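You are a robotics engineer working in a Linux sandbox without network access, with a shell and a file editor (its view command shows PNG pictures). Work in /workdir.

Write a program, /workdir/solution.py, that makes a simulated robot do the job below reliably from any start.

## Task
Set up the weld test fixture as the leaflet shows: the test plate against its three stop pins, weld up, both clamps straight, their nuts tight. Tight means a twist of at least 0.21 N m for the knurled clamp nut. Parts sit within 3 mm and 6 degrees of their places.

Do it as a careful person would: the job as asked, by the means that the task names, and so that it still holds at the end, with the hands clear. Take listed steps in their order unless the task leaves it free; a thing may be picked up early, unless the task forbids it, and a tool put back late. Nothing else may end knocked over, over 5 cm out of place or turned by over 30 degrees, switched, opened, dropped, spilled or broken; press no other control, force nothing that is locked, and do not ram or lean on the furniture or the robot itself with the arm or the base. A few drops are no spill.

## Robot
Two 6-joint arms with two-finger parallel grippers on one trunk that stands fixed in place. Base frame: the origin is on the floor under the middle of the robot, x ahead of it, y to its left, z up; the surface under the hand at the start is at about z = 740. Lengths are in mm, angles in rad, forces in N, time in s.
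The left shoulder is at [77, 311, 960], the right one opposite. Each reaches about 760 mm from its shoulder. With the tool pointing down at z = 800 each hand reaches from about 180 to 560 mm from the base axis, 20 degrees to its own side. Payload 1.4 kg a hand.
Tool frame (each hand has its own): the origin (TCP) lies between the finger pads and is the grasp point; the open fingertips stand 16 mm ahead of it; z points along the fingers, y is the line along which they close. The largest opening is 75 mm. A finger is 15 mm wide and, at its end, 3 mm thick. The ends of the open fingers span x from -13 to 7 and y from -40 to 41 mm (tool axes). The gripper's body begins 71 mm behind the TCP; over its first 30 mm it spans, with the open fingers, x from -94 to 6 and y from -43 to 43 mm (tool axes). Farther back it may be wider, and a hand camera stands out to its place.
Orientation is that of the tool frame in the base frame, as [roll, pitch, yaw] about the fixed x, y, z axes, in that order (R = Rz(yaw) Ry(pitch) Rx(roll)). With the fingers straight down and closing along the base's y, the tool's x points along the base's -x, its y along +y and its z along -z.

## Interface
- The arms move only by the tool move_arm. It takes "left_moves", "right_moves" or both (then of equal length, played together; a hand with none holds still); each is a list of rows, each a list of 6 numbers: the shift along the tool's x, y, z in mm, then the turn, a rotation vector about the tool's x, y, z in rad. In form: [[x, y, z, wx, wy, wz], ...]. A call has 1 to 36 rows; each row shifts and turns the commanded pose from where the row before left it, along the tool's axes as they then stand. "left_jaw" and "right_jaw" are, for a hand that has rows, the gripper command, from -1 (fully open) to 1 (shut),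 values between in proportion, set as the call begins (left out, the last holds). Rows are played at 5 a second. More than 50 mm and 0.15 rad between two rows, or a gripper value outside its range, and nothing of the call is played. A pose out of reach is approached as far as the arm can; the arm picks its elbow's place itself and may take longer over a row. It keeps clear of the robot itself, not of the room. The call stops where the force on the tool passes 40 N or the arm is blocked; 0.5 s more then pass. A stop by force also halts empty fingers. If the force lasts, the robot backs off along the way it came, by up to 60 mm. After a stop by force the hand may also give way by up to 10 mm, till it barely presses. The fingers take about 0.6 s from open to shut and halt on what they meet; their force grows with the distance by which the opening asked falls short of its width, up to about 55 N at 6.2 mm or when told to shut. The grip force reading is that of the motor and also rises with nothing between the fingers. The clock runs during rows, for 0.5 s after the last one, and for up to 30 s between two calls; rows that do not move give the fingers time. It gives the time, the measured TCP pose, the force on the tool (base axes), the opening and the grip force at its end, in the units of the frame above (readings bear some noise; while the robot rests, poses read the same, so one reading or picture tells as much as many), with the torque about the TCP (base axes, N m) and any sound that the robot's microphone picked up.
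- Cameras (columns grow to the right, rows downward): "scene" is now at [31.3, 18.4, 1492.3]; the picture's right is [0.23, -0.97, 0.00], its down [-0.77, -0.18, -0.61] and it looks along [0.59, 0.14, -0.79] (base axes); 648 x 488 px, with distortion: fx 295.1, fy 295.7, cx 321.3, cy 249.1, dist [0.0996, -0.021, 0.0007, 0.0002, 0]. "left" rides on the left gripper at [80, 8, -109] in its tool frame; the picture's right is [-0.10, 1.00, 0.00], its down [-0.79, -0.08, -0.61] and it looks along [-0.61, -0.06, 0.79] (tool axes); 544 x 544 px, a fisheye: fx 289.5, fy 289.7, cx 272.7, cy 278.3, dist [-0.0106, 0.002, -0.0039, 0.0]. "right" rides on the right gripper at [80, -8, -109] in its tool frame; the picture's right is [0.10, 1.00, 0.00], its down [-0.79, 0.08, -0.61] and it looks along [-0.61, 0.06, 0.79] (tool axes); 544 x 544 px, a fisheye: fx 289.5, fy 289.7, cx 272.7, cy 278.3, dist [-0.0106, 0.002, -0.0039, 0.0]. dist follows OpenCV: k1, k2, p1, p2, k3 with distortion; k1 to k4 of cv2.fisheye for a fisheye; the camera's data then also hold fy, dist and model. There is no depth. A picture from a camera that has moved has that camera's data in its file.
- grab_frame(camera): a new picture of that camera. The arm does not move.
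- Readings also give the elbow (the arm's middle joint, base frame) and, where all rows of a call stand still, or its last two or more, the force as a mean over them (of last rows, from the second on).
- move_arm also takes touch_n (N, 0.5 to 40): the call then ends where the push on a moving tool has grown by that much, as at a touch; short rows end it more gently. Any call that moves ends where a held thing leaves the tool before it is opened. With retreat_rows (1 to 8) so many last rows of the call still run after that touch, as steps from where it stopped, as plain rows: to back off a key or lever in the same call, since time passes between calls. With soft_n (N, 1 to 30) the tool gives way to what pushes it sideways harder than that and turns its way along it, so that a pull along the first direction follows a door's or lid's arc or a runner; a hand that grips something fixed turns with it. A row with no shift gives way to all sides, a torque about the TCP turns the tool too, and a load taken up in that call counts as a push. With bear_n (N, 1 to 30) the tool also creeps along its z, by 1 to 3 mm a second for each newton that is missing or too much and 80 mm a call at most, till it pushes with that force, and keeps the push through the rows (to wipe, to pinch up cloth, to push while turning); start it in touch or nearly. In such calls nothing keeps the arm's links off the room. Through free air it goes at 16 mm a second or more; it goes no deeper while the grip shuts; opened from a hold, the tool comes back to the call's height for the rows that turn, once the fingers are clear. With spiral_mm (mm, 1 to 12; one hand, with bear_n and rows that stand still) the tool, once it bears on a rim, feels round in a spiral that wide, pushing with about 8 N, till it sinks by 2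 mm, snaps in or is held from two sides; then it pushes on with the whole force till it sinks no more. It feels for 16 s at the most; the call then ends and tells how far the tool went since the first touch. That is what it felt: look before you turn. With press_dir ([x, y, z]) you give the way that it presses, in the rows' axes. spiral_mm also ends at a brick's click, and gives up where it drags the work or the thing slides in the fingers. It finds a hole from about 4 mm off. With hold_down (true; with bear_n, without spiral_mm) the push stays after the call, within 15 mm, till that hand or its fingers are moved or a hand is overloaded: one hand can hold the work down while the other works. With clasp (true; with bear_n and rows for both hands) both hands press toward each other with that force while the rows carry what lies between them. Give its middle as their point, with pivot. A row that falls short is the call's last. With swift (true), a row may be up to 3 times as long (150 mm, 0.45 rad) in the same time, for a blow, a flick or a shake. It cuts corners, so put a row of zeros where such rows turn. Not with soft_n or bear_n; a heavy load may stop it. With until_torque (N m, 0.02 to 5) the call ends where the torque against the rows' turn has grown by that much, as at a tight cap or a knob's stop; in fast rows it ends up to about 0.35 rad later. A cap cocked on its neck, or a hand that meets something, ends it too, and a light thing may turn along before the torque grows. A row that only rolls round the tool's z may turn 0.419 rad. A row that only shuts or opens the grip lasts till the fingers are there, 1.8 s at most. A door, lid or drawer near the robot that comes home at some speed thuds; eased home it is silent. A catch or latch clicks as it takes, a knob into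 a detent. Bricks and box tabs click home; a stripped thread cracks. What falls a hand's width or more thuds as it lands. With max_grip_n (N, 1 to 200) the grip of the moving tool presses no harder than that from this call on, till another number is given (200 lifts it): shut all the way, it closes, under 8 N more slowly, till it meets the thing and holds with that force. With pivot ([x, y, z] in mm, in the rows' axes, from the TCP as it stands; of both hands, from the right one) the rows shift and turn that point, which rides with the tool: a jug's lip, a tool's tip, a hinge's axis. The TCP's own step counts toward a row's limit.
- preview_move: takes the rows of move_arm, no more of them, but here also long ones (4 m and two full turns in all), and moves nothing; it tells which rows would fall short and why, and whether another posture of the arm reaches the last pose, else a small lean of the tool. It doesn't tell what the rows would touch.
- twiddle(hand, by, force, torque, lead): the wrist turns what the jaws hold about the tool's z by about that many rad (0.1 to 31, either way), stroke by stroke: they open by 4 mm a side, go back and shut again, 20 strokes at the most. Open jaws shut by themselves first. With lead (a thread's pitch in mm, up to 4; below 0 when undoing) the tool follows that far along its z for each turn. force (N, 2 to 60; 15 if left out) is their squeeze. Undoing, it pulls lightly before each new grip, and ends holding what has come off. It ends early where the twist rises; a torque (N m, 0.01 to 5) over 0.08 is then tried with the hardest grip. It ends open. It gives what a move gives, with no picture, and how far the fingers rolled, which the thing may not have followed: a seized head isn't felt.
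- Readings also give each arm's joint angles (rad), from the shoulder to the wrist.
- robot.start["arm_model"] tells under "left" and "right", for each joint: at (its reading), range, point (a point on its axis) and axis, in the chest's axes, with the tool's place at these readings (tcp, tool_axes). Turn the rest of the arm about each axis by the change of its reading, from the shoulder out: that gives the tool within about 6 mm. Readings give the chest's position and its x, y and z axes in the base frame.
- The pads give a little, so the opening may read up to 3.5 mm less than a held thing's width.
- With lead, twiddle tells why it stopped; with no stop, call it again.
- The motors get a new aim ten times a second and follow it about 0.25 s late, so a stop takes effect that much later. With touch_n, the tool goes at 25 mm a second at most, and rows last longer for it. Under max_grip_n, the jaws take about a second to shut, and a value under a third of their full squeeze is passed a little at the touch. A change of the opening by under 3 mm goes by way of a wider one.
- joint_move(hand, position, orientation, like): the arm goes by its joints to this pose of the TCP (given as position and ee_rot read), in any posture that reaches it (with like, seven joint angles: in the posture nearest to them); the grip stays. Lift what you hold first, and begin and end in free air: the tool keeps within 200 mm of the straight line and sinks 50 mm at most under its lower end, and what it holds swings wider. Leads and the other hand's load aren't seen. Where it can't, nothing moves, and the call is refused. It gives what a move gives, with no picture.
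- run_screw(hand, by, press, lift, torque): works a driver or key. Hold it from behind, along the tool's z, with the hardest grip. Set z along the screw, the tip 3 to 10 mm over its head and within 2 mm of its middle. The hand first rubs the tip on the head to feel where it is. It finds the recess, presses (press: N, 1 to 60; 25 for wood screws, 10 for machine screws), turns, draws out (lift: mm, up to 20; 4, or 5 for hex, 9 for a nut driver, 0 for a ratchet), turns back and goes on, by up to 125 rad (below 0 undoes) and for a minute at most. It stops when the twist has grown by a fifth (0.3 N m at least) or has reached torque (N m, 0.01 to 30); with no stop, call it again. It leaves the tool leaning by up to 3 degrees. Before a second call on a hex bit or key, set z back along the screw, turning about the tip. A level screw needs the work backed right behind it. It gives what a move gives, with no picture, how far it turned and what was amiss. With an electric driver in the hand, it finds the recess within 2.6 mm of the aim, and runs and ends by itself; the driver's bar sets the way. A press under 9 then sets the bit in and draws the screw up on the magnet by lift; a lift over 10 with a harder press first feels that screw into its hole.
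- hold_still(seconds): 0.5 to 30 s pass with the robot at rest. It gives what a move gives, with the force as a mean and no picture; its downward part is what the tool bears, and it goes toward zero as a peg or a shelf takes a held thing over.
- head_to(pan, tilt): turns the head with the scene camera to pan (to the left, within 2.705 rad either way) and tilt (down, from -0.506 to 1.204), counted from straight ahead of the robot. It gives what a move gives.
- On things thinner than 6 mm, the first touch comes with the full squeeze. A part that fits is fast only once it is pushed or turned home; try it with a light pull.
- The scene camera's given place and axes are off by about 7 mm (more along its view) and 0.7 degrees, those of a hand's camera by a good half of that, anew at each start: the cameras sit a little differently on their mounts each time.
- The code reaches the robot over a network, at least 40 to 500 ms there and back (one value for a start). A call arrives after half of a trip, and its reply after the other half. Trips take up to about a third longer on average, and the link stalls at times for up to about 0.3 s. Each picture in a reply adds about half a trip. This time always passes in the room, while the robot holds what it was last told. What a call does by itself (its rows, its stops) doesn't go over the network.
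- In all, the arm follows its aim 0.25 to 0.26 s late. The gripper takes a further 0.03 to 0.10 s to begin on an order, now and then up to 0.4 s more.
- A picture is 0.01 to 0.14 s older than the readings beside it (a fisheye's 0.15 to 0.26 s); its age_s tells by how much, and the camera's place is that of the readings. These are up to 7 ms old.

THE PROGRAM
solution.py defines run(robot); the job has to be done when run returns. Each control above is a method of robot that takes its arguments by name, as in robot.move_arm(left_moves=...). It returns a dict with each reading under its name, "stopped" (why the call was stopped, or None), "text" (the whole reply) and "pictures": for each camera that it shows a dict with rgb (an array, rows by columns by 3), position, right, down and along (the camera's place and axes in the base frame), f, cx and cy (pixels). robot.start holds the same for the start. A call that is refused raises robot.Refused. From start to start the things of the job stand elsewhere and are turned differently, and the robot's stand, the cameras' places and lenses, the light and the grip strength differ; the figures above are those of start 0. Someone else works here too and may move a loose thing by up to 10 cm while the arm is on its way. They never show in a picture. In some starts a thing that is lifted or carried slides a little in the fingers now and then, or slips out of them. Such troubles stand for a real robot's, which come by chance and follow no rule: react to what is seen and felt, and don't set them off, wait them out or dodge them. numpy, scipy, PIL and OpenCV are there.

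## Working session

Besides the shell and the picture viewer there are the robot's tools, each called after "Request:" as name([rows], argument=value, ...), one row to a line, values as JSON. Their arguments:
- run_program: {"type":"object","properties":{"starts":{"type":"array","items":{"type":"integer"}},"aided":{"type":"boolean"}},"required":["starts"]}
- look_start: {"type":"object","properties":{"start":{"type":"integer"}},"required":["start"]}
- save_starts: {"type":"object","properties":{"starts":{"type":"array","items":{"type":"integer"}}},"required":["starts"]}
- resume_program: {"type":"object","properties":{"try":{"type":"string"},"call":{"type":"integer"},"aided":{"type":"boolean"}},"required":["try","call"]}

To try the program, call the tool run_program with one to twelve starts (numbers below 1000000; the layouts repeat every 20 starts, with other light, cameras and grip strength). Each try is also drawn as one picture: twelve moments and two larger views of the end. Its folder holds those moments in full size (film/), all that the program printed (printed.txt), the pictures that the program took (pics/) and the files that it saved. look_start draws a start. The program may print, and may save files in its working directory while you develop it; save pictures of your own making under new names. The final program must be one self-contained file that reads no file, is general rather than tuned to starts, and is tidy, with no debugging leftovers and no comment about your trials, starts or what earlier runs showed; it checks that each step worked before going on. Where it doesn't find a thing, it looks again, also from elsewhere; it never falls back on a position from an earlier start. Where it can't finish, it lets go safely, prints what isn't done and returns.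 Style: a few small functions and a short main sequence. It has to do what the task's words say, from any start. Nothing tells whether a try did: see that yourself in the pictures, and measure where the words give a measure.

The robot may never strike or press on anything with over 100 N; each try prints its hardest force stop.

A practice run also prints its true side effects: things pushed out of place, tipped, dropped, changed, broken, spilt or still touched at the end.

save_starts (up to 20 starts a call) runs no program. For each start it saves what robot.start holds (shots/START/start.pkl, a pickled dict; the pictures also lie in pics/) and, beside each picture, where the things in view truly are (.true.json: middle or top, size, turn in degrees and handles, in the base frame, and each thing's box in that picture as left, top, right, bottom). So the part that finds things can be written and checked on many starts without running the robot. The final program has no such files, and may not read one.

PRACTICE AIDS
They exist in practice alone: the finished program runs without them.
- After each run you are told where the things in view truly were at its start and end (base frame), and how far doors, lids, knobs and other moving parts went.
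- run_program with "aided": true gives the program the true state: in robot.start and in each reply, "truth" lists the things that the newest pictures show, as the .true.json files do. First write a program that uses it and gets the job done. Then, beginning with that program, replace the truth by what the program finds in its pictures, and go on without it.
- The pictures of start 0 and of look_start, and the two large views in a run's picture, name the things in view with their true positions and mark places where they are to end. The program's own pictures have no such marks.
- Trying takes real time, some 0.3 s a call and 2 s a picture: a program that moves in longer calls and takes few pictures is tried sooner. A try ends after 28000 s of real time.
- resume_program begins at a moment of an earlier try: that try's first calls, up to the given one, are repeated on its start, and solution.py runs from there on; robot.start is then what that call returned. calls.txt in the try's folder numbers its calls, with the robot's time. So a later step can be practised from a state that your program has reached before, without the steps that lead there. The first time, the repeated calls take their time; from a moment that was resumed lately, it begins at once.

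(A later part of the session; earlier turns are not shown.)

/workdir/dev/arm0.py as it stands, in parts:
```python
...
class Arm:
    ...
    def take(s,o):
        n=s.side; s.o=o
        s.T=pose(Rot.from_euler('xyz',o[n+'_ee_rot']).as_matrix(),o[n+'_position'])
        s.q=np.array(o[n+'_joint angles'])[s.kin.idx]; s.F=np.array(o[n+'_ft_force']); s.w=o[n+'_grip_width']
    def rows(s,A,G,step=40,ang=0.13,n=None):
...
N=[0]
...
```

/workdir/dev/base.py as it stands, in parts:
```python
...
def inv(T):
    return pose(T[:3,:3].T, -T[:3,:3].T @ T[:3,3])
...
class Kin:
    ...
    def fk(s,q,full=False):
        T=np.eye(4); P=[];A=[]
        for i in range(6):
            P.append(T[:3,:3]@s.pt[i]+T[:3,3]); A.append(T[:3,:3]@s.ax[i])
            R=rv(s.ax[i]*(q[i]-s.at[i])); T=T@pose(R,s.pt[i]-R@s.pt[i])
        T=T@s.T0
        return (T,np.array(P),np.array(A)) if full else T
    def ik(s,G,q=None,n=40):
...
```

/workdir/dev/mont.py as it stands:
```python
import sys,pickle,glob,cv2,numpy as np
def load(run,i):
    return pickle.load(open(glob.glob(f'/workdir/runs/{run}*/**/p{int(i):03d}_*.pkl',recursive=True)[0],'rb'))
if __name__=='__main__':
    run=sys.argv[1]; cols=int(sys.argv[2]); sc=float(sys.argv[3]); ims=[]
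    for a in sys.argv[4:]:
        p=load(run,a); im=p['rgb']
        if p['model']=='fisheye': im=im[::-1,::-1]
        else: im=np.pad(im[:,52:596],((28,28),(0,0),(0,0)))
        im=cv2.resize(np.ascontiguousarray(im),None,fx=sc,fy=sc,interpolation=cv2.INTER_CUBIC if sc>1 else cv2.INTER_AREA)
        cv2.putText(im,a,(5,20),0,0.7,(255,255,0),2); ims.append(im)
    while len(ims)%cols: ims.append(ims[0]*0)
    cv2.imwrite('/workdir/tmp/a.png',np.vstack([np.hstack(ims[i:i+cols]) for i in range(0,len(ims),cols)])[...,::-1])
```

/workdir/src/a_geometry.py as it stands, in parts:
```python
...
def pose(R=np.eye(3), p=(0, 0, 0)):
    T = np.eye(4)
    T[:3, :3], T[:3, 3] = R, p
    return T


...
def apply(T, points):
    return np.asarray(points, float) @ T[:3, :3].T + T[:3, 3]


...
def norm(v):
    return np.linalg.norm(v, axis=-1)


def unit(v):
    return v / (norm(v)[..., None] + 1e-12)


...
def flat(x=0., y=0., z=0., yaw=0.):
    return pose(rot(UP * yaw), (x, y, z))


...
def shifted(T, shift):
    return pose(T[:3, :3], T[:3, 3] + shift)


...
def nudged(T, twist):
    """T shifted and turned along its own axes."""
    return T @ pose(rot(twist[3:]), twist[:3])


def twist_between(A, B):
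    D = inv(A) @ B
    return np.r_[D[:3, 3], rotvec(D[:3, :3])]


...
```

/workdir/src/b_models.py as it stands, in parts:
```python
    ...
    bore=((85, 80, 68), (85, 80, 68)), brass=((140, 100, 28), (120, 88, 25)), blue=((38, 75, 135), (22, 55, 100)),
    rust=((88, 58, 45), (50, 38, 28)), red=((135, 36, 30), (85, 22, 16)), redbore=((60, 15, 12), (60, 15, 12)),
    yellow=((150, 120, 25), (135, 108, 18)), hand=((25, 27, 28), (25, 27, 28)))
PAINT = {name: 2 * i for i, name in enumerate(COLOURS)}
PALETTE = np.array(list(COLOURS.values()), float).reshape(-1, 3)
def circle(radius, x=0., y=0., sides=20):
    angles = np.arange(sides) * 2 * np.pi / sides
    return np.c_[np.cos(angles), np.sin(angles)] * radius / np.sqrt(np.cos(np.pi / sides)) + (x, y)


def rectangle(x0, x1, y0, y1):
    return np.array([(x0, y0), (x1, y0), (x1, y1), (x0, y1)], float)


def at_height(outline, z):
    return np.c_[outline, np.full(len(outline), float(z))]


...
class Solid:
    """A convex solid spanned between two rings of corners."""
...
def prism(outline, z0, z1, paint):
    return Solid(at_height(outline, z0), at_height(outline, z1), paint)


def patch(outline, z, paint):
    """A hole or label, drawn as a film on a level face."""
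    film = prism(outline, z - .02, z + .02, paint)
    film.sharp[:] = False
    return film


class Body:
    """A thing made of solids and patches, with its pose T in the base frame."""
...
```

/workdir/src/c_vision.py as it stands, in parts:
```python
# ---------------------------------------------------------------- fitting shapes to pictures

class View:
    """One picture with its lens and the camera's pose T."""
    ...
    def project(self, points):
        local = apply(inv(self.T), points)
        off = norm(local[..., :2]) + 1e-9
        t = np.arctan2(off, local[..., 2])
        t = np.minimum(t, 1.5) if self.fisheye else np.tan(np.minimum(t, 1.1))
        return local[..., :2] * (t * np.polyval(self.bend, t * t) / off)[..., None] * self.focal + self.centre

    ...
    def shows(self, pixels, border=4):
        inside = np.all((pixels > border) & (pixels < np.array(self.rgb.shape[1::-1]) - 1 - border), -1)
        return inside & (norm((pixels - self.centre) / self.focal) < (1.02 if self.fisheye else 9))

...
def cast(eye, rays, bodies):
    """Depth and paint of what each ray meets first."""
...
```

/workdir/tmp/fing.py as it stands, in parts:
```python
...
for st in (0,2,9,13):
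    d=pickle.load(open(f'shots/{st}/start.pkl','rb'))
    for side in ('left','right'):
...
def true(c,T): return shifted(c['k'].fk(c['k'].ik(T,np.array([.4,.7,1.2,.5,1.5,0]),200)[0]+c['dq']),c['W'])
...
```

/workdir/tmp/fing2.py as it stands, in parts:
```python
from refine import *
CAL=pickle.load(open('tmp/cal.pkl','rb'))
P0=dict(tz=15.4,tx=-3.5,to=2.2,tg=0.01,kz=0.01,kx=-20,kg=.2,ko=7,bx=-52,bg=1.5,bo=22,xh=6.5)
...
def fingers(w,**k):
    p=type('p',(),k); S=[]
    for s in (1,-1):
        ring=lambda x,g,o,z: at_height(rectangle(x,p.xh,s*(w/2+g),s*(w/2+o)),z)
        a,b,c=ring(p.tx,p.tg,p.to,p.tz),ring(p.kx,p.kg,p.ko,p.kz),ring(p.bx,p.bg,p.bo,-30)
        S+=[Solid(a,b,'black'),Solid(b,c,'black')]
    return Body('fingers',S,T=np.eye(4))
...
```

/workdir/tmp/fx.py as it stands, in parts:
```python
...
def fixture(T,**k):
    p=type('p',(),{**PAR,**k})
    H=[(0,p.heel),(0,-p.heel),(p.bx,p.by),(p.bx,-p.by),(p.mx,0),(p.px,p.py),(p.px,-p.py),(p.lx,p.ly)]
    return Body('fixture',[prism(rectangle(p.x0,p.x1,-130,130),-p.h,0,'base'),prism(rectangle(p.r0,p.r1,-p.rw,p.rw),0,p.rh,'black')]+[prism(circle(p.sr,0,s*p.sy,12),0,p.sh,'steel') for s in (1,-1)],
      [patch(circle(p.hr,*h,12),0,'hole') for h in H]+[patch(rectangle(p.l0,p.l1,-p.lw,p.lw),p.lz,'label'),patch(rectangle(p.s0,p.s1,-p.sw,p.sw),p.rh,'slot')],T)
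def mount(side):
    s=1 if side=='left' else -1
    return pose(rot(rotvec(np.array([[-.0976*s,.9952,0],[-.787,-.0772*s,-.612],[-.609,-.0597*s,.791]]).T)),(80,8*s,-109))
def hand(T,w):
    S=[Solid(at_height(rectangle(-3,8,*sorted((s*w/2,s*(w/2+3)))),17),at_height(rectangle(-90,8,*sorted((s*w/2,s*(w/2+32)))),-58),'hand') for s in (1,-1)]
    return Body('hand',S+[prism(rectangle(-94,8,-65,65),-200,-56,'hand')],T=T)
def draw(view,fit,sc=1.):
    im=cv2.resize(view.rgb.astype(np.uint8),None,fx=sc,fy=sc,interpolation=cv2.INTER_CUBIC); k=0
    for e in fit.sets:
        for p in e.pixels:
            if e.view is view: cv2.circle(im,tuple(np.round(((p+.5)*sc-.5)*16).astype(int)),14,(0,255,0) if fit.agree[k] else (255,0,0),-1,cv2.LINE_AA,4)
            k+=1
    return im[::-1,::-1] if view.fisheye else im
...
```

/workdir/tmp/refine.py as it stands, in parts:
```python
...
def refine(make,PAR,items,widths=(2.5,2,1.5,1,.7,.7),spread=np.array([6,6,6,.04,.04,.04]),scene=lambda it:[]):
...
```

View /workdir/tmp/a.png

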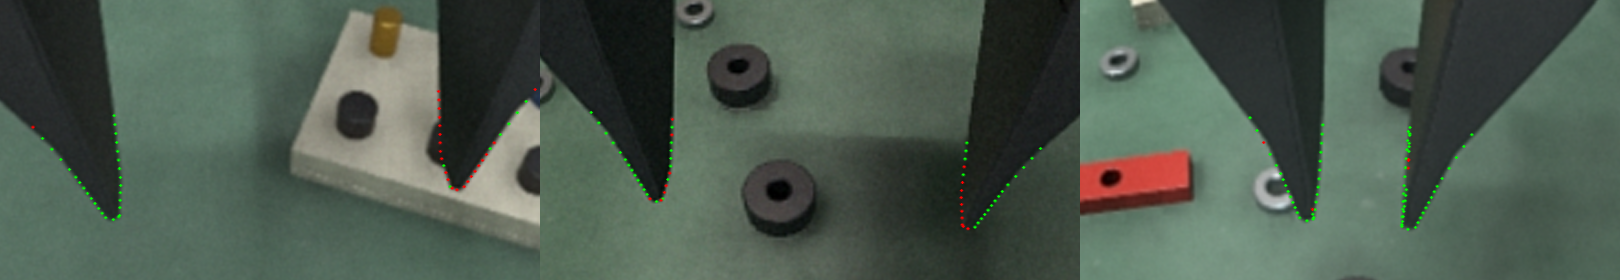

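```bash
cd /workdir; rm -f tmp/a.png; sed -i "s/^cover=.*/cover=Body('hand',[prism(rectangle(-100,5,-80,80),-100,-56,'hand')],T=np.eye(4))/; s/S+=\[Solid(a,b,'black'),Solid(b,c,'black')\]/S+=[Solid(a,b,'black'),Solid(b,c,'black'),Solid(c,ring(-80,3,36,-58),'hand')]/" tmp/fing2.py; python3 tmp/fing2.py | cut -c1-200
cat > tmp/reach.py <<'EOF'
from fx import *
import json,glob
def stretch(R,p,sg):
    W=p+R@np.array([-44,0,-166.5]); h=W[...,:2]-[60,300*sg]; r=norm(h); u=np.concatenate([unit(h),0*h[...,:1]],-1)
    z=R[...,2]; a=np.arctan2(np.sum(z*u,-1),-z[...,2])
    x=r-74*np.sin(a)-20; y=W[...,2]+74*np.cos(a)-960
    return np.hypot(x,y)
def Rs(az,tilt,beta,yaw):
    return (Rotation.from_euler('z',yaw)*Rotation.from_euler('y',-beta)*Rotation.from_euler('z',az)*Rotation.from_euler('y',-tilt)).as_matrix()@np.diag([-1.,1,-1])
g=np.array(list(itertools.product((-1,1),range(0,71,3),range(0,71,5),range(0,46,3))),float)
def best(c,yaw,z,sg,lim=509):
    e,psi,tilt,beta=g.T; R=Rs(e*(90-psi)*DEG,tilt*DEG,beta*DEG,yaw+0*e)
    p=apply(flat(*c,z,yaw),np.c_[0*e,-e*62,0*e]); ok=stretch(R,p,sg)<lim; o=[]
    for m in (ok&(beta==0),ok&(psi==0),ok):
        o.append(g[m][np.argmin(np.hypot(psi,beta)[m])].astype(int).tolist() if m.any() else None)
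    return o
for i in range(20):
    t=[t for f in glob.glob(f'shots/{i}/pics/*.true.json') for t in json.load(open(f))['things'] if t['name']=='spark shield'][0]
    print(i,t['centre'][:2],t['yaw'],t['tilt'],best(t['centre'][:2],(t['yaw']+90)*DEG,812,-1))
for c in ((558,-7),(625,-5),(625,55),(590,20)):
    print(c,'R',best((c[0]+70.6,c[1]),0,838,-1),'L',best((c[0]+70.6,c[1]),0,838,1))
EOF
python3 tmp/reach.py
```

```text
rms 0.22150780619478622 0.5005561735261401 tz=15.40 tx=-3.57 to=2.66 tg=0.02 kz=-1.08 kx=-19.13 kg=0.02 ko=5.67 bx=-51.68 bg=2.85 bo=19.69 xh=6.49
(0, 'left') [-0.43  1.32  2.23  0.01  0.   -0.2 ] vs nominal [ 4.24 -1.28  4.63  0.61  0.46  0.08] single [-0.31  0.17  0.82  0.15 -0.34  0.24] 0.51
(0, 'right') [ 1.02  1.13  2.86 -0.03  0.01  0.11] vs nominal [ 1.55  2.16  1.99 -0.14  0.56  0.45] single [-0.1   0.1   0.07  0.45  0.12  0.18] 0.73
(2, 'left') [ 1.26  1.1   1.67  0.02  0.01 -0.07] vs nominal [-0.91 -1.23 -2.37  0.18  0.03 -0.17] single [ 0.2  -0.03 -0.05 -0.09 -0.07  0.15] 0.62
(2, 'right') [ 2.7   0.93  3.68 -0.02  0.02  0.08] vs nominal [ 4.14 -1.28  8.1   0.08 -0.11  0.08] single [ 0.14 -0.03 -0.04 -0.01  0.12 -0.13] 0.66
(9, 'left') [-0.03  1.81  1.52  0.02 -0.   -0.07] vs nominal [ 1.2   6.97  2.11 -0.03 -0.07 -0.07] single [-0.21 -0.08  0.51 -0.03 -0.04 -0.2 ] 0.65
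(9, 'right') [ 1.03  0.81  2.76 -0.01  0.    0.03] vs nominal [-0.38  1.41 -8.52 -0.27  0.34  0.42] single [-0.04  0.09  0.43  0.23  0.25  0.15] 0.61
(13, 'left') [-0.29  1.41  1.77 -0.    0.01  0.01] vs nominal [-0.59 -0.65 -5.82 -0.38 -0.23 -0.05] single [-0.07 -0.06  0.18 -0.25  0.48 -0.08] 0.6
(13, 'right') [ 0.39  0.17  1.43 -0.    0.   -0.09] vs nominal [  3.13   0.51 -11.43  -0.04  -0.03  -0.08] single [-0.09 -0.04  0.07  0.01  0.12 -0.15] 0.59
[  81.17    7.06 -108.51] [  79.4     7.08 -108.59]
0 [699.0, -240.0] -106.0 3 [[1, 12, 70, 0], [1, 0, 25, 21], [1, 9, 65, 6]]
1 [644.0, -200.0] -87.0 3 [[1, 21, 70, 0], [-1, 0, 0, 18], [1, 6, 20, 15]]
2 [659.0, -274.0] -64.0 3 [[-1, 3, 65, 0], [-1, 0, 45, 6], [-1, 3, 65, 0]]
3 [651.0, -244.0] -98.0 3 [[1, 15, 60, 0], [1, 0, 10, 15], [1, 3, 30, 12]]
4 [657.0, -307.0] -103.0 3 [[1, 15, 70, 0], [1, 0, 20, 15], [1, 6, 35, 12]]
5 [690.0, -197.0] -87.0 3 [[1, 30, 70, 0], [1, 0, 10, 27], [1, 24, 70, 9]]
6 [651.0, -303.0] -90.0 3 [[-1, 30, 65, 0], [-1, 0, 0, 18], [-1, 0, 0, 18]]
7 [635.0, -279.0] -101.0 3 [[1, 12, 55, 0], [1, 0, 5, 12], [1, 6, 45, 6]]
8 [656.0, -250.0] -79.0 3 [[-1, 24, 65, 0], [-1, 0, 0, 18], [-1, 0, 0, 18]]
9 [737.0, -300.0] -84.0 3 [[-1, 42, 70, 0], [-1, 0, 0, 39], [-1, 30, 70, 15]]
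10 [660.0, -280.0] -75.0 3 [[-1, 15, 70, 0], [-1, 0, 25, 15], [-1, 6, 40, 12]]
11 [656.0, -260.0] -68.0 3 [[-1, 9, 65, 0], [-1, 0, 25, 12], [-1, 6, 50, 6]]
12 [653.0, -295.0] -76.0 3 [[-1, 15, 60, 0], [-1, 0, 10, 15], [-1, 3, 30, 12]]
13 [713.0, -232.0] -63.0 3 [[-1, 15, 70, 0], [-1, 0, 30, 24], [-1, 12, 70, 6]]
14 [642.0, -272.0] -84.0 3 [[-1, 24, 65, 0], [-1, 0, 0, 15], [-1, 0, 0, 15]]
15 [689.0, -261.0] -86.0 3 [[-1, 36, 70, 0], [-1, 0, 0, 27], [-1, 0, 0, 27]]
16 [666.0, -302.0] -71.0 3 [[-1, 9, 65, 0], [-1, 0, 35, 12], [-1, 6, 55, 6]]
17 [669.0, -298.0] -101.0 3 [[1, 18, 70, 0], [1, 0, 20, 18], [1, 15, 70, 6]]
18 [620.0, -247.0] -93.0 3 [[1, 15, 55, 0], [1, 0, 5, 9], [1, 0, 5, 9]]
19 [700.0, -267.0] -85.0 3 [[-1, 36, 70, 0], [-1, 0, 0, 30], [-1, 0, 0, 30]]
(558, -7) R [[1, 6, 65, 0], [1, 0, 65, 9], [1, 3, 70, 3]] L [[-1, 6, 65, 0], [-1, 0, 65, 9], [-1, 3, 70, 3]]
(625, -5) R [[1, 24, 70, 0], [1, 0, 40, 33], [1, 18, 70, 6]] L [[-1, 24, 70, 0], [-1, 0, 45, 33], [-1, 12, 70, 15]]
(625, 55) R [[1, 30, 70, 0], [1, 0, 40, 39], [1, 18, 70, 12]] L [[-1, 24, 70, 0], [-1, 0, 40, 30], [-1, 18, 70, 6]]
(590, 20) R [[1, 15, 70, 0], [1, 0, 65, 21], [1, 9, 70, 6]] L [[-1, 12, 70, 0], [-1, 0, 50, 21], [-1, 6, 70, 9]]
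```

```bash
cd /workdir
cat > tmp/parts.py <<'EOF'
from refine import *
CAL=pickle.load(open('tmp/cal.pkl','rb'))
def true(c,T): return shifted(c['k'].fk(c['k'].ik(T,np.array([.4,.7,1.2,.5,1.5,0]),200)[0]+c['dq']),c['W']+[0,0,2])
def get(run,st,i,side):
    c=CAL[st,side]; v=View(load(run,i)); T=true(c,v.T@inv(c['M0'])); v.T=T@c['M']; v.hands=[hand(T,75)]
    f=Fit([v],[fixture(shifted(c['F'],[0,0,2]))],[],np.array([1,1,1,.004,.004,.004]),True,T); return v
def clamp(T,**k):
    p=type('p',(),k); return Body('c',[prism([(p.tail,-11),(p.k,-11),(p.tail+73,-p.n),(p.tail+73,p.n),(p.k,11),(p.tail,11)],0,12,'red')],[patch(circle(p.r,sides=12),12,'redbore')],T)
def washer(T,R,r): return Body('w',[prism(circle(R),0,8,'steel')],[patch(circle(r,sides=12),8,'hole')],T)
def nut(T,R,r): return Body('w',[prism(circle(R),0,20,'black')],[patch(circle(r,sides=12),20,'slot')],T)
def plate(T,t,b): return Body('w',[prism(rectangle(-55,55,-25,25),0,t,'rust'),Solid(at_height(rectangle(-b,b,-25,25),t),at_height(rectangle(-2,2,-23,23),15),'stud')],[],T)
def stand(T,a,b,y): return Body('w',[prism(rectangle(-a,a,-b,b),0,22,'wood'),Solid(at_height(rectangle(-75,75,-1.5,1.5),15),at_height(rectangle(-75,75,y-1.5,y+1.5),83),'yellow')],[],T)
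V={i:get('003',0,i,'right' if i>15 else 'left') for i in (9,10,16,17,18,19)}; ims=[]
for make,par,insts in ((clamp,dict(tail=-38,k=15,n=5,r=6),[(16,493,-179,101),(17,493,-179,101),(18,623,-184,92)]),(washer,dict(R=11.2,r=5.8),[(16,429,-148,0),(17,429,-148,0),(17,527,-283,0)]),(nut,dict(R=16,r=5.3),[(17,443,-269,0),(16,443,-269,0),(18,597,-296,0)]),(plate,dict(t=12,b=5),[(10,721,295,-53)]),(stand,dict(a=85,b=18,y=-3),[(18,702,-241,-106),(16,702,-241,-106),(17,702,-241,-106)])):
    items=[]
    for i,x,y,a in insts:
        import copy; v=copy.copy(V[i]); B=make(flat(x,y,740,a*DEG),**par); f=Fit([v],[B],[],np.array([5,5,.5,0,0,.04])); print(make.__name__,B.T[:3,3]-[x,y,740],round(f.share,2)); items.append((v,B.T))
    refine(make,par,items,spread=np.array([1,1,1,.003,.003,.003]))
    v,T=items[0]; B=make(T,**par); f=Fit([v],[B],[],np.array([1,1,.5,0,0,.01])); u=((543-v.project(T[:3,3]+[0,0,8]))*2).astype(int)+300
    ims.append(np.pad(draw(v,f,2),((300,300),(300,300),(0,0)))[u[1]-170:u[1]+150,u[0]-(230 if make in(plate,stand) else 115):u[0]+(230 if make in(plate,stand) else 115)])
cv2.imwrite('tmp/a.png',np.hstack(ims)[...,::-1])
EOF
python3 tmp/parts.py
```

```text
clamp [-3.05 -5.64 -0.37] 0.8
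clamp [-2.49 -4.73 -0.35] 0.73
clamp [-2.26 -4.92 -0.61] 0.72
rms 0.22391923268226838 tail=-38.07 k=18.17 n=5.20 r=5.49
washer [-3.   -7.43 -0.5 ] 0.92
washer [-3.24 -7.04 -0.29] 0.63
washer [-1.99 -6.65 -0.3 ] 0.7
rms 0.3296186268670068 R=11.09 r=5.65
nut [-3.   -7.52  0.08] 0.71
nut [-3.04 -7.15  0.15] 0.75
nut [-2.88 -5.76  0.07] 0.88
rms 0.23062727865733723 R=16.36 r=5.46
plate [-4.95 -6.31 -0.58] 0.6
rms 0.19218733275489333 t=11.14 b=5.50
stand [-7.7  -4.06 -0.81] 0.66
stand [-10.44  -4.59  -0.2 ] 0.89
stand [-10.4   -5.11  -0.57] 0.83
rms 0.19714905939676464 a=86.09 b=22.09 y=-2.42
```

View /workdir/tmp/a.png

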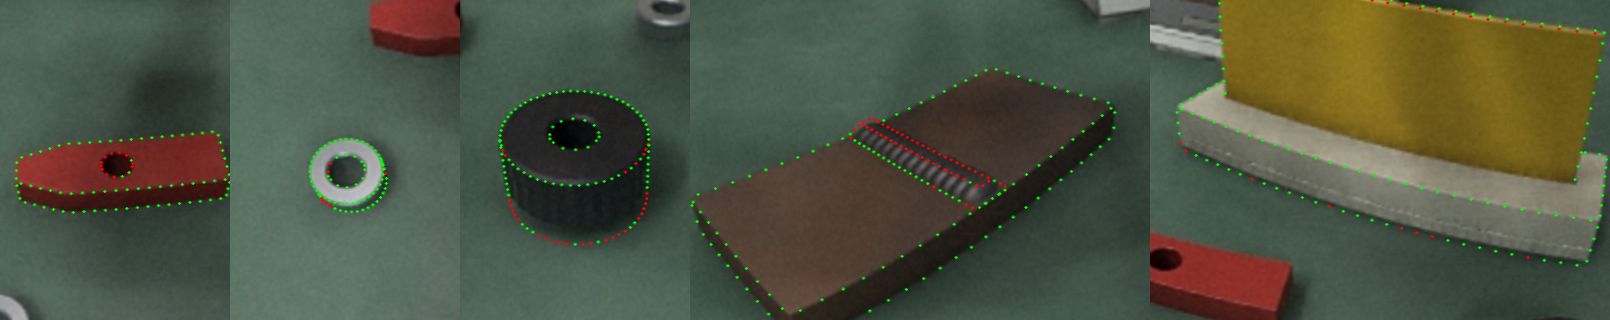

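```bash
cd /workdir; rm -f tmp/a.png; sed -i 's/redbore=((60, 15, 12), (60, 15, 12))/redbore=((32, 9, 8), (32, 9, 8))/; s/    yellow=((150/    weld=((62, 58, 58), (55, 52, 52)), yellow=((150/' src/b_models.py; cat >> src/b_models.py <<'EOF'
BENCH_Z = 740.
BLOCK = 22.  # height of the fixture's base and of both racks; their frames lie in their top faces
SHANK = 12.
PEGS = dict(button=(9., 14.), pin=(7., 23.), post=(9., 26.))  # radius and height of the head
HOLES = dict(button=[(-9, -40), (12, 0), (-9, 40)], pin=[(32.3, -26), (32.3, 26), (-19, 62.3)],
             post=[(0, -106), (0, 106)])
STUD_Y, STUD_TOP = 78., 66.
SLOT_X, RAIL_TOP = 70.6, 13.
RACK_HOLES = [(x, y) for y in (-25, 25) for x in (-63, -21, 21, 63)]


def bore(z, paint, radius=5.1, x=0., y=0.):
    return patch(circle(radius, x, y, 12), z, paint)


SHAPES = dict(
    fixture=([prism(rectangle(-70, 90, -130, 130), -21.6, 0, "base"),
              prism(rectangle(61.45, 79.6, -83.7, 83.7), 0, RAIL_TOP, "black"),
              *(prism(circle(4.95, 0, y, 12), 0, STUD_TOP, "stud") for y in (-STUD_Y, STUD_Y))],
             [*(bore(0, "hole", 5.05, *hole) for holes in HOLES.values() for hole in holes),
              patch(rectangle(-62, -47.85, -55.1, 55.1), .62, "label"),
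              patch(rectangle(SLOT_X - 1.9, SLOT_X + 1.9, -75.5, 75.5), RAIL_TOP, "slot")]),
    rack=([prism(rectangle(-85, 85, -47, 47), -BLOCK, 0, "wood")], [bore(0, "bore", 5.1, *h) for h in RACK_HOLES]),
    stand=([prism(rectangle(-86, 86, -22, 22), -BLOCK, 0, "wood")], []),
    plate=([prism(rectangle(-55, 55, -25, 25), 0, 12, "rust"),
            Solid(at_height(rectangle(-5.5, 5.5, -25, 25), 12), at_height(rectangle(-2, 2, -23, 23), 15), "weld")], []),
    clamp=([prism([(-38, -11), (18, -11), (35, -5.2), (35, 5.2), (18, 11), (-38, 11)], 0, 12, "red")],
           [bore(z, "redbore", 5.7) for z in (0, 12)]),
    washer=([prism(circle(11.15), 0, 8, "steel")], [bore(z, "hole", 5.7) for z in (0, 8)]),
    nut=([prism(circle(16.2), 6, 20, "black"), prism(circle(10), 0, 6, "black")], [bore(z, "slot", 5.4) for z in (0, 20)]),
    shield=([prism(rectangle(-75, 75, -1.5, 1.5), 0, 75, "yellow")], []),
    trunk=([prism(rectangle(-200, 180, -460, 460), 800, 895, "hand")], []),
    **{kind: ([prism(circle(PEGS[kind][0]), 0, PEGS[kind][1], paint), prism(circle(4.7, sides=12), -SHANK, 0, paint)], [])
       for kind, paint in (("button", "black"), ("pin", "brass"), ("post", "blue"))})


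def make(kind, T=None):
    return Body(kind, *SHAPES[kind], T)


FINGER = [(15.4, -3.6, 0., 2.65), (-1.1, -19.1, 0., 5.7), (-30., -51.7, 2.85, 19.7), (-56., -85., 3., 34.)]
PINCH = np.array([5., 0., 14.])  # between the finger corners that lie lowest when the tool leans forward


def fingers(opening, tip_paint="hand"):
    solids = []
    for side in (1, -1):
        rings = [at_height(rectangle(x, 6.5, side * (opening / 2 + inner), side * (opening / 2 + outer)), z)
                 for z, x, inner, outer in FINGER]
        solids += [Solid(a, b, paint) for a, b, paint in zip(rings, rings[1:], (tip_paint, tip_paint, "hand"))]
    return solids


def beam(start, end, half):
    across = unit(np.cross(end - start, (.01, .02, 1)))
    ring = rectangle(-half, half, -half, half) @ np.array([across, np.cross(unit(end - start), across)])
    return Solid(start + ring, end + ring, "hand")


EOF
cat > src/d_arm.py <<'EOF'
# ---------------------------------------------------------------- arm kinematics

JOINT_RANGE = np.array([(-2.58, 3.02), (-1.53, 2.05), (.24, 3.05), (-1.53, 1.53), (.04, 3.10), (-2.05, 2.05)])
UPPER_ARM, FOREARM, ELBOW_STRAIGHT, WRIST_LINK = 264., 252.2, .2402, 74.
WRIST_TO_TOOL = np.array([44., 0., 166.4])
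FLIP = np.diag([-1., 1, -1])


def forward(q, sign):
    """Tool poses, and the places of elbow, wrist pitch joint, wrist and wrist motor, for joint angles."""
    q = np.moveaxis(np.asarray(q), -1, 0)
    out = np.stack([np.cos(q[0]), -sign * np.sin(q[0]), 0 * q[0]], -1)
    pitch = q[1] + q[2] + q[3]

    def link(length, angle):
        return length * (np.sin(angle)[..., None] * out + np.cos(angle)[..., None] * UP)

    elbow = (60, 300 * sign, 960) + 20 * out + link(UPPER_ARM, q[1])
    knuckle = elbow + link(FOREARM, q[1] + q[2] - ELBOW_STRAIGHT)
    wrist = knuckle + link(WRIST_LINK, pitch)
    R = (Rotation.from_euler("ZYX", np.stack([-sign * q[0], pitch - np.pi, sign * (q[4] - np.pi / 2)], -1))
         * Rotation.from_rotvec(sign * q[5][..., None] * UP)).as_matrix() @ FLIP
    T = np.zeros(R.shape[:-2] + (4, 4))
    T[..., :3, :3], T[..., :3, 3], T[..., 3, 3] = R, wrist + R @ WRIST_TO_TOOL, 1
    return T, (elbow, knuckle, wrist, wrist + link(75, pitch - np.pi / 2))


def inverse(T, sign):
    """Joint angles for tool poses, and how far (rad) they stay from limits and full stretch."""
    R = T[..., :3, :3]
    wrist = T[..., :3, 3] - R @ WRIST_TO_TOOL - (60, 300 * sign, 960)
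    heading = np.arctan2(wrist[..., 1], wrist[..., 0])
    rest = (Rotation.from_rotvec(-heading[..., None] * UP) * Rotation.from_matrix(R @ FLIP)).as_matrix()
    pitch = np.arctan2(rest[..., 0, 2], rest[..., 2, 2]) + np.pi
    swing, roll = -np.arcsin(rest[..., 1, 2].clip(-1, 1)), np.arctan2(rest[..., 1, 0], rest[..., 1, 1])
    x, z = norm(wrist[..., :2]) - 20 - WRIST_LINK * np.sin(pitch), wrist[..., 2] - WRIST_LINK * np.cos(pitch)
    cosine = (x * x + z * z - UPPER_ARM ** 2 - FOREARM ** 2) / (2 * UPPER_ARM * FOREARM)
    bend = np.arccos(cosine.clip(-1, 1))
    lift = np.arctan2(x, z) - np.arctan2(FOREARM * np.sin(bend), UPPER_ARM + FOREARM * np.cos(bend))
    elbow = bend + ELBOW_STRAIGHT
    q = np.stack([-sign * heading, lift, elbow, pitch - lift - elbow, sign * swing + np.pi / 2, sign * roll], -1)
    spare = np.minimum(q - JOINT_RANGE[:, 0], JOINT_RANGE[:, 1] - q) - (.1, .1, .3, .08, .15, .08)
    return q, spare.min(-1) - np.maximum(cosine - 1, 0) * 10


class Calibration:
    """Kalman filter for how the true tool pose differs from the one that the motors report.

    State: joint offsets, a shift of the arm's base, a tool offset, and play that fades as the arm moves.
    """
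    PLAY = np.array([.8, .8, .8, .003, .003, .003])

    def __init__(self, sign):
        self.sign, self.state = sign, np.zeros(21)
        self.cov = np.diag(np.r_[.015, .015, .015, .05, .03, .02, 10, 10, 8, 2, 2, 2.5, [.006] * 3, self.PLAY] ** 2)

    def true_pose(self, reading, state=None):
        state = self.state if state is None else state
        T = forward(inverse(reading, self.sign)[0] + state[:6], self.sign)[0]
        return nudged(shifted(T, self.base_shift(state)), state[9:15] + state[15:])

    def reading_for(self, T):
        bare = shifted(T @ inv(nudged(np.eye(4), self.state[9:15] + self.state[15:])), -self.base_shift(self.state))
        return forward(inverse(bare, self.sign)[0] - self.state[:6], self.sign)[0]

    def base_shift(self, state):
        """The shift is counted so that joint offsets cancel in the middle of the workspace."""
        middle = np.array([.2, .6, 1.4, .9, 1.57, .2])
        tools = forward([middle, middle + state[:6]], self.sign)[0]
        return state[6:9] + tools[0, :3, 3] - tools[1, :3, 3]

    def slopes(self, reading):
        T = self.true_pose(reading)
        return np.stack([twist_between(T, self.true_pose(reading, self.state + d)) for d in np.eye(21) * 1e-4], 1) * 1e4

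    def spread(self, reading):
        H = self.slopes(reading)
        return np.sqrt(np.diag(H @ self.cov @ H.T))

    def moved(self, distance):
        keep = np.r_[np.ones(15), np.full(6, np.exp(-.03 - distance / 80))]
        self.state, self.cov = self.state * keep, self.cov * np.outer(keep, keep)
        self.cov[15:, 15:] += np.diag(self.PLAY ** 2 * (1 - keep[15:] ** 2))

    def observe(self, reading, seen, information):
        H = self.slopes(reading)
        noise = np.linalg.inv(information + np.diag([1e-3] * 3 + [10] * 3)) + np.diag([.1] * 3 + [.0005] * 3) ** 2
        gain = self.cov @ H.T @ np.linalg.inv(H @ self.cov @ H.T + noise)
        self.state = self.state + gain @ twist_between(self.true_pose(reading), seen)
        self.cov = self.cov - gain @ H @ self.cov


# ---------------------------------------------------------------- one arm

def rows_between(A, B, step, turn=.13):
    """Rows for move_arm that lead straight from pose A to pose B."""
    twist = twist_between(A, B)
    n = int(max(norm(twist[:3]) / step, norm(twist[3:]) / turn)) + 1
    return [(np.r_[rot(-twist[3:] * i / n) @ twist[:3], twist[3:]] / n).tolist() for i in range(n)]


class Arm:
    """An arm with its gripper and camera. T is the best estimate of the true tool pose."""

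    def __init__(self, robot, side):
        self.robot, self.side, self.sign = robot, side, 1 if side == "left" else -1
        self.calibration = Calibration(self.sign)
        self.held = self.grip = self.other = None
        self.take(robot.start)
        self.command = self.reading
        self.given_mount = self.mount = inv(self.reading) @ View(robot.start["pictures"][side]).T

    def take(self, reply):
        self.reading = pose(Rotation.from_euler("xyz", reply[self.side + "_ee_rot"]).as_matrix(),
                            reply[self.side + "_position"])
        self.force, self.torque = (np.array(reply[self.side + name]) for name in ("_ft_force", "_ft_torque"))
        self.opening, self.stopped = reply[self.side + "_grip_width"], reply["stopped"]
        self.estimate()

    def estimate(self):
        self.T = self.calibration.true_pose(self.reading)
        if self.held:
            self.held.T = self.T @ self.grip

    def play(self, rows, opening=None, **options):
        if opening is not None:
            options[self.side + "_jaw"] = float(np.clip(1 - opening / 37.5, -1, 1))
        self.calibration.moved(sum(norm(row[:3]) + 150 * norm(row[3:]) for row in rows))
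        for start in range(0, len(rows), 36):
            self.take(self.robot.move_arm(**{self.side + "_moves": rows[start:start + 36]}, **options))
            if self.stopped:
                self.command = self.reading
                break

    def move(self, *poses, step=30., turn=.13, rest=0, free=True, **options):
        """Goes straight through true tool poses. In free air the reading corrects the remembered command."""
        aims = [self.command] + [self.calibration.reading_for(T) for T in poses]
        self.command = aims[-1]
        self.play([r for a, b in zip(aims, aims[1:]) for r in rows_between(a, b, step, turn)] + [[0.] * 6] * rest, **options)
        if free:
            self.command = nudged(self.command, .25 * twist_between(self.command, self.reading))

    def reach(self, T, within=1., tries=6, **options):
        """Moves, then corrects until the soft joints have truly got there."""
        for _ in range(tries):
            self.move(T, **options)
            if norm((apply(self.T, PINCH) - apply(T, PINCH)) * (1, 1, .6)) < within or self.stopped:
                break

    def set_jaws(self, opening, rows=3, **options):
        self.play([[0.] * 6] * rows, opening, **options)

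    def body(self):
        """The hand and forearm as solids, for hiding things in pictures and for keeping clear of them."""
        elbow, knuckle, wrist, motor = (apply(inv(self.T), p) for p in forward(inverse(self.T, self.sign)[0], self.sign)[1])
        half = max(self.opening / 2 + 34, 45)
        lens, behind = apply(self.mount, [(0, 0, -.5), (0, 0, -22)])
        return Body("hand", [*fingers(self.opening), prism(rectangle(-94, 8, -half, half), -72, -52, "hand"),
                             prism(rectangle(-94, 6, -45, 45), -101, -72, "hand"),
                             prism(circle(33, -44, 0, 8), -200, -101, "hand"),
                             beam(lens - 2 * self.mount[:3, 2], behind, 11), beam(behind, np.array([-20., 0, -125]), 5),
                             beam(elbow, knuckle, 40), beam(knuckle, wrist, 48),
                             beam(wrist, 1.45 * motor - .45 * wrist, 40)], T=self.T)

    def spheres(self, tools, opening):
        """Centres (for each tool pose), radii and wanted clearances of spheres that cover the hand and forearm."""
        rows = []
        for z in (14, 9, 4, -2, -9, -17, -26, -36, -46, -56):
            far, inner, outer = (np.interp(-z, [-f[0] for f in FINGER], [f[i] for f in FINGER]) for i in (1, 2, 3))
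            r = min((outer - inner) / 2, 6)
            rows += [(x, side * (opening / 2 + y), z, r) for side in (1, -1)
                     for x in np.linspace(far + r, 6.5 - r, int((6.5 - far) / (5 + r)) + 2)
                     for y in np.linspace(inner + r, outer - r, int((outer - inner) / 12.1) + 1)]
        half = max(opening / 2 + 24, 35)
        rows += [(x, y, -62, 11) for x in np.linspace(-84, -2, 6) for y in np.linspace(-half, half, 8)]
        rows += [(x, y, -86, 16) for x in np.linspace(-79, -9, 4) for y in np.linspace(-30, 30, 4)]
        rows += [(-44, 0, z, 33) for z in (-115, -140, -166)]
        camera = apply(self.mount, list(itertools.product((-5.5, 5.5), (-5.5, 5.5), (-4, -15))))
        rows += [(*c, 5.5) for c in camera] + [(*c, 7) for c in np.linspace(camera.mean(0), (-20, 0, -125), 10)]
        rows = np.array(rows)
        elbow, knuckle, wrist, motor = forward(inverse(tools, self.sign)[0], self.sign)[1]
        links = np.stack([motor, knuckle, (knuckle + wrist) / 2, .75 * knuckle + .25 * elbow, (knuckle + elbow) / 2], 1)
        centres = np.concatenate([rows[:, :3] @ tools[:, :3, :3].transpose(0, 2, 1) + tools[:, None, :3, 3], links], 1)
        return centres, np.r_[rows[:, 3], [48] * 5], np.r_[np.minimum(1 + .08 * (14 - rows[:, 2]), 10), [15] * 5]


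EOF
cat > src/e_finding.py <<'EOF'
# ---------------------------------------------------------------- finding things

WORK_AREA = np.array([(250, -620), (830, 620)])


def surface_points(view, rays, depth):
    return view.eye + rays * np.minimum(depth, (BENCH_Z - view.eye[2]) / np.minimum(rays[:, 2], -1e-3))[:, None]


class Evidence:
    """For each paint, how much better it explains each pixel than the known scene does."""

    def __init__(self, view, scene):
        self.view, self.scene, self.stride = view, [*scene, *view.hands], 2 if view.fisheye else 1
        rgb = (cv2.GaussianBlur(view.rgb, (3, 3), 0) if view.fisheye else view.rgb)[::self.stride, ::self.stride]
        shape = rgb.shape[:2]
        pixels = np.stack(np.mgrid[:shape[0], :shape[1]][::-1], -1).reshape(-1, 2) * self.stride
        rays = view.rays(pixels)
        depth, paint = cast(view.eye, rays, self.scene)
        points = surface_points(view, rays, depth)
        usable = view.shows(pixels) & (paint < PAINT["hand"])
        area = usable & np.all((points[:, :2] > WORK_AREA[0]) & (points[:, :2] < WORK_AREA[1]), 1)
        self.rays, self.points = rays.reshape(*shape, 3), points.reshape(*shape, 3)
        self.depth, self.usable, self.area, paint = (a.reshape(shape) for a in (depth, usable, area, paint))
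        bench = rgb[self.area & (paint == PAINT["bench"])]
        self.logs = np.log(rgb * PALETTE[PAINT["bench"]] / (np.median(bench, 0) + 1 if len(bench) else 80) + 8)
        self.known = np.maximum(self.likelihood(PAINT["bench"]), -.5)
        for p in np.unique(paint):
            near = cv2.dilate((paint == p).astype(np.uint8), np.ones((3, 3))) > 0
            self.known[near] = np.maximum(self.known[near], self.likelihood(p, near))
        self.maps = {}

    def likelihood(self, paint, where=slice(None)):
        wanted = np.log(PALETTE[paint] + 8)
        miss = self.logs[where] - wanted
        light = miss.mean(-1)
        tint = .06 + .18 * norm(wanted - wanted.mean())
        shade = np.where(light < 0, .9 if paint == PAINT["bench"] else .45, .33)
        return -.5 * (light / shade) ** 2 - .5 * (norm(miss - light[..., None]) / tint) ** 2 - 2 * np.log(tint)

    def gain(self, paint):
        if paint not in self.maps:
            self.maps[paint] = (np.tanh((self.likelihood(paint) - self.known) / 3) * self.usable).astype(np.float32)
        return self.maps[paint]

    def match(self, body, slack):
        """Best total and mean gain of the body's picture within some mm of its pose, and that pose."""
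        corners = apply(body.T, np.vstack([s.corners for s in body.solids]))
        middle = corners.mean(0)
        pad = int(slack * self.view.focal[0] / norm(middle - self.view.eye) / self.stride) + 1
        pixels = self.view.project(corners) / self.stride
        (x0, y0), (x1, y1) = np.clip([pixels.min(0), pixels.max(0) + 2], pad, np.array(self.depth.shape[::-1]) - pad).astype(int)
        if x1 <= x0 or y1 <= y0:
            return 0., 0., body.T
        depth, paint = (a.reshape(y1 - y0, -1) for a in cast(self.view.eye, self.rays[y0:y1, x0:x1].reshape(-1, 3), [body]))
        seen = depth < self.depth[y0:y1, x0:x1]
        total = np.zeros((2 * pad + 1, 2 * pad + 1))
        for p in np.unique(paint[seen]):
            total += cv2.matchTemplate(self.gain(p)[y0 - pad:y1 + pad, x0 - pad:x1 + pad],
                                       (seen & (paint == p)).astype(np.float32), cv2.TM_CCORR)
        shift = (np.array(np.unravel_index(total.argmax(), total.shape))[::-1] - pad) * self.stride
        ray = self.view.rays(self.view.project(middle) + shift)
        found = self.view.eye + ray * (middle[2] - self.view.eye[2]) / min(ray[2], -.05)
        return total.max(), total.max() / max(seen.sum(), 1), shifted(body.T, (found - middle) * (1, 1, 0))

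    def spots(self, body, count):
        """Places on the known surfaces where the body's main colour gathers."""
        solid = body.solids[0]
        scale = self.view.focal[0] / np.median(norm(self.points[self.area] - self.view.eye)) / self.stride
        heat = np.maximum(self.gain(solid.paint), self.gain(solid.paint + 1)).clip(0) * self.area
        size = max(.35 * solid.radius * scale, 1.2)
        heat = cv2.GaussianBlur(heat, (0, 0), size) - cv2.GaussianBlur(heat, (0, 0), 3 * size)
        for _ in range(count):
            y, x = np.unravel_index(heat.argmax(), heat.shape)
            if heat[y, x] > .04:
                yield self.points[y, x]
            cv2.circle(heat, (int(x), int(y)), int(3 * size) + 1, 0., -1)

    def best(self, body, poses, slack):
        """Sets the body at the best of some rough poses and fits it there; gives its mean gain and edge share."""
        matches = []
        for body.T in poses:
            matches.append(self.match(body, slack))
        body.T = max(matches, key=lambda m: m[0])[2]
        fit = Fit([self.view], [body], self.scene, np.array([3, 3, 0, 0, 0, .08]), frame=pose(p=body.T[:3, 3]))
        return self.match(body, 1)[1], fit.share

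    def find(self, body, rests, count=5):
        """Looks for the body, in any of some resting poses, all over the picture."""
        results = []
        for spot in self.spots(body, count):
            poses = []
            for rest in rests:
                middle, ray = apply(rest, body.solids[0].middle), unit(spot - self.view.eye)
                poses.append(shifted(rest, spot + (ray * middle[2] / ray[2] - middle) * (1, 1, 0)))
            gain, share = self.best(body, poses, 4 + .3 * body.solids[0].radius)
            results.append((gain * share, body.T))
        quality, body.T = max(results, key=lambda r: r[0], default=(0., None))
        return quality


EOF
cat > tmp/tfind.py <<'EOF'
import sys,pickle,time,json,glob
for f in sorted(glob.glob('src/[a-e]_*.py')): exec(open(f).read())
np.set_printoptions(suppress=True,precision=1,linewidth=170)
for st in map(int,sys.argv[1:]):
    d=pickle.load(open(f'shots/{st}/start.pkl','rb')); r=type('r',(),dict(start=d)); A=[Arm(r,s) for s in ('left','right')]
    if st==0:
        for a in A: print((inverse(a.reading,a.sign)[0]-np.array(d[a.side+'_joint angles'])[[0,1,3,4,5,6]])*1000,twist_between(a.reading,a.T))
    v=View(d['pictures']['scene']); v.hands=[a.body() for a in A]; tr=json.load(open(f'shots/{st}/pics/000_scene.true.json'))['things']
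    scene=[]; t0=time.time(); s=''
    for kind,rests in [('fixture',[flat(z=BLOCK,yaw=a*DEG) for a in range(-30,31,10)]),('shield',[flat(z=8,yaw=a*DEG) for a in range(0,180,10)]),('rack',[flat(z=BLOCK,yaw=a*DEG) for a in range(0,180,10)]),('plate',[flat(yaw=a*DEG) for a in range(0,180,10)])]+[('clamp',[flat(yaw=a*DEG) for a in range(0,360,10)])]*2+[('nut',[flat()])]*2+[('washer',[flat()])]*2:
        b=make(kind); q=Evidence(v,scene).find(b,rests)
        if b.T is None: s+=f' {kind[:2]} none'; continue
        e=min([np.hypot(*(b.T[:2,3]-t['centre'][:2])) for t in tr if t['name'].endswith(kind)] or [-1])
        s+=f' {kind[:2]} {q:.2f}'+(f'/{e:.0f}' if e>=0 else str(b.T[:2,3].astype(int)))
        if q>.1: scene.append(b)
        if kind=='shield': scene.append(make('stand',shifted(b.T,14*UP)))
        if kind=='rack':
            ev=Evidence(v,scene); 
            for h in RACK_HOLES:
                g={k:ev.match(make(k,b.T@flat(*h)),2)[1] for k in PEGS}; k=max(g,key=g.get); s+=k[1]+'%d'%(g[k]*10); scene.append(make(k,b.T@flat(*h)))
    print(st,s,'%.0fs'%(time.time()-t0))
EOF
python3 tmp/tfind.py 0 3 4 6 11 13 14 17 19 9 10 16
```

```text
[ 0.8 -1.  -0.1 -0.6 -1.1  0.4] [ 0.  0.  0. -0. -0.  0.]
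[-1.4  0.5  0.   0.9 -0.2 -0.8] [ 0.  0.  0. -0.  0. -0.]
0  fi -0.01[612  40] sh 0.10/13 ra 0.16[477 232]o-1o-2i-2i-2i-2u-3u-3u-4 pl 0.27/10 cl 0.16/10 cl 0.13/11 nu -0.06/327 nu -0.06/327 wa 0.10/273 wa 0.10/273 5s
3  fi -0.02[555  40] sh 0.04/8 ra 0.12[443 257]o-2o-2i-2i-1i-2u-4u-3u-3 pl 0.17/26 cl 0.10/8 cl 0.05/9 nu -0.06/371 nu -0.06/371 wa 0.13/249 wa 0.11/333 5s
4  fi 0.10[555 -11] sh 0.06/19 ra 0.11[501 296]o-1o-2i1i0i0u-5u-4u-5 pl 0.34/16 cl 0.11/17 cl 0.09/17 nu -0.01/472 nu -0.01/472 wa 0.16/171 wa 0.14/244 5s
6  fi -0.07[567  12] sh 0.05/13 ra 0.17[490 289]o-1o0i0i0i-2u-4u-5u-4 pl 0.24/15 cl 0.13/13 cl 0.03/12 nu -0.08/250 nu -0.08/250 wa 0.10/303 wa 0.10/226 5s
11  fi 0.05[562   2] sh -0.00/21 ra 0.15[442 289]o0o-1i0i0i0u-3u-3u-4 pl 0.23/8 cl 0.07/5 cl 0.07/5 nu -0.04/415 nu -0.04/415 wa 0.15/275 wa 0.14/361 5s
13  fi none sh none ra 0.12[443 244]o-3o-3i-2i-2i-2u-6u-6u-6 pl 0.18/20 cl 0.08/16 cl 0.08/16 nu -0.10/446 nu -0.10/446 wa 0.01/549 wa 0.01/549 5s
14  fi 0.03[554  -1] sh -0.02/5 ra 0.08[402 246]o-2o-2i0i0i0u-3u-3u-3 pl 0.27/15 cl 0.14/7 cl 0.09/7 nu -0.01/340 nu -0.01/340 wa 0.10/386 wa 0.10/386 6s
17  fi 0.05[558  -4] sh 0.06/9 ra 0.13[468 222]o-2o-2i-2i-1i-2u-4u-4u-4 pl 0.24/10 cl 0.07/7 cl 0.07/7 nu -0.06/334 nu -0.06/334 wa 0.13/271 wa 0.12/209 5s
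19  fi 0.07[608  57] sh 0.05/13 ra 0.16[469 283]o-1o-1i0i-1i-1u-3u-3u-2 pl 0.28/12 cl 0.11/13 cl 0.11/13 nu -0.06/440 nu -0.06/440 wa 0.11/311 wa 0.10/277 6s
9  fi 0.04[621  -5] sh none ra 0.06[859  -9]u-4u-9u-9u-9u-7u-9u-4i-2 pl 0.35/7 cl 0.31/7 cl none nu -0.01/417 nu -0.01/417 wa 0.06/344 wa 0.06/344 5s
10  fi 0.07[564  -5] sh none ra 0.08[532 245]o-1o-1i-1i0i-1u-3u-4u-3 pl 0.21/7 cl 0.05/2 cl 0.05/2 nu 0.00/307 nu 0.00/307 wa 0.20/277 wa 0.12/259 5s
16  fi 0.04[559  -6] sh none ra 0.15[452 240]o-2o-2i-3i-3i-4u-3u-3u-2 pl 0.15/11 cl 0.08/8 cl 0.08/8 nu 0.09/323 nu 0.09/323 wa 0.17/346 wa 0.07/313 5s
```

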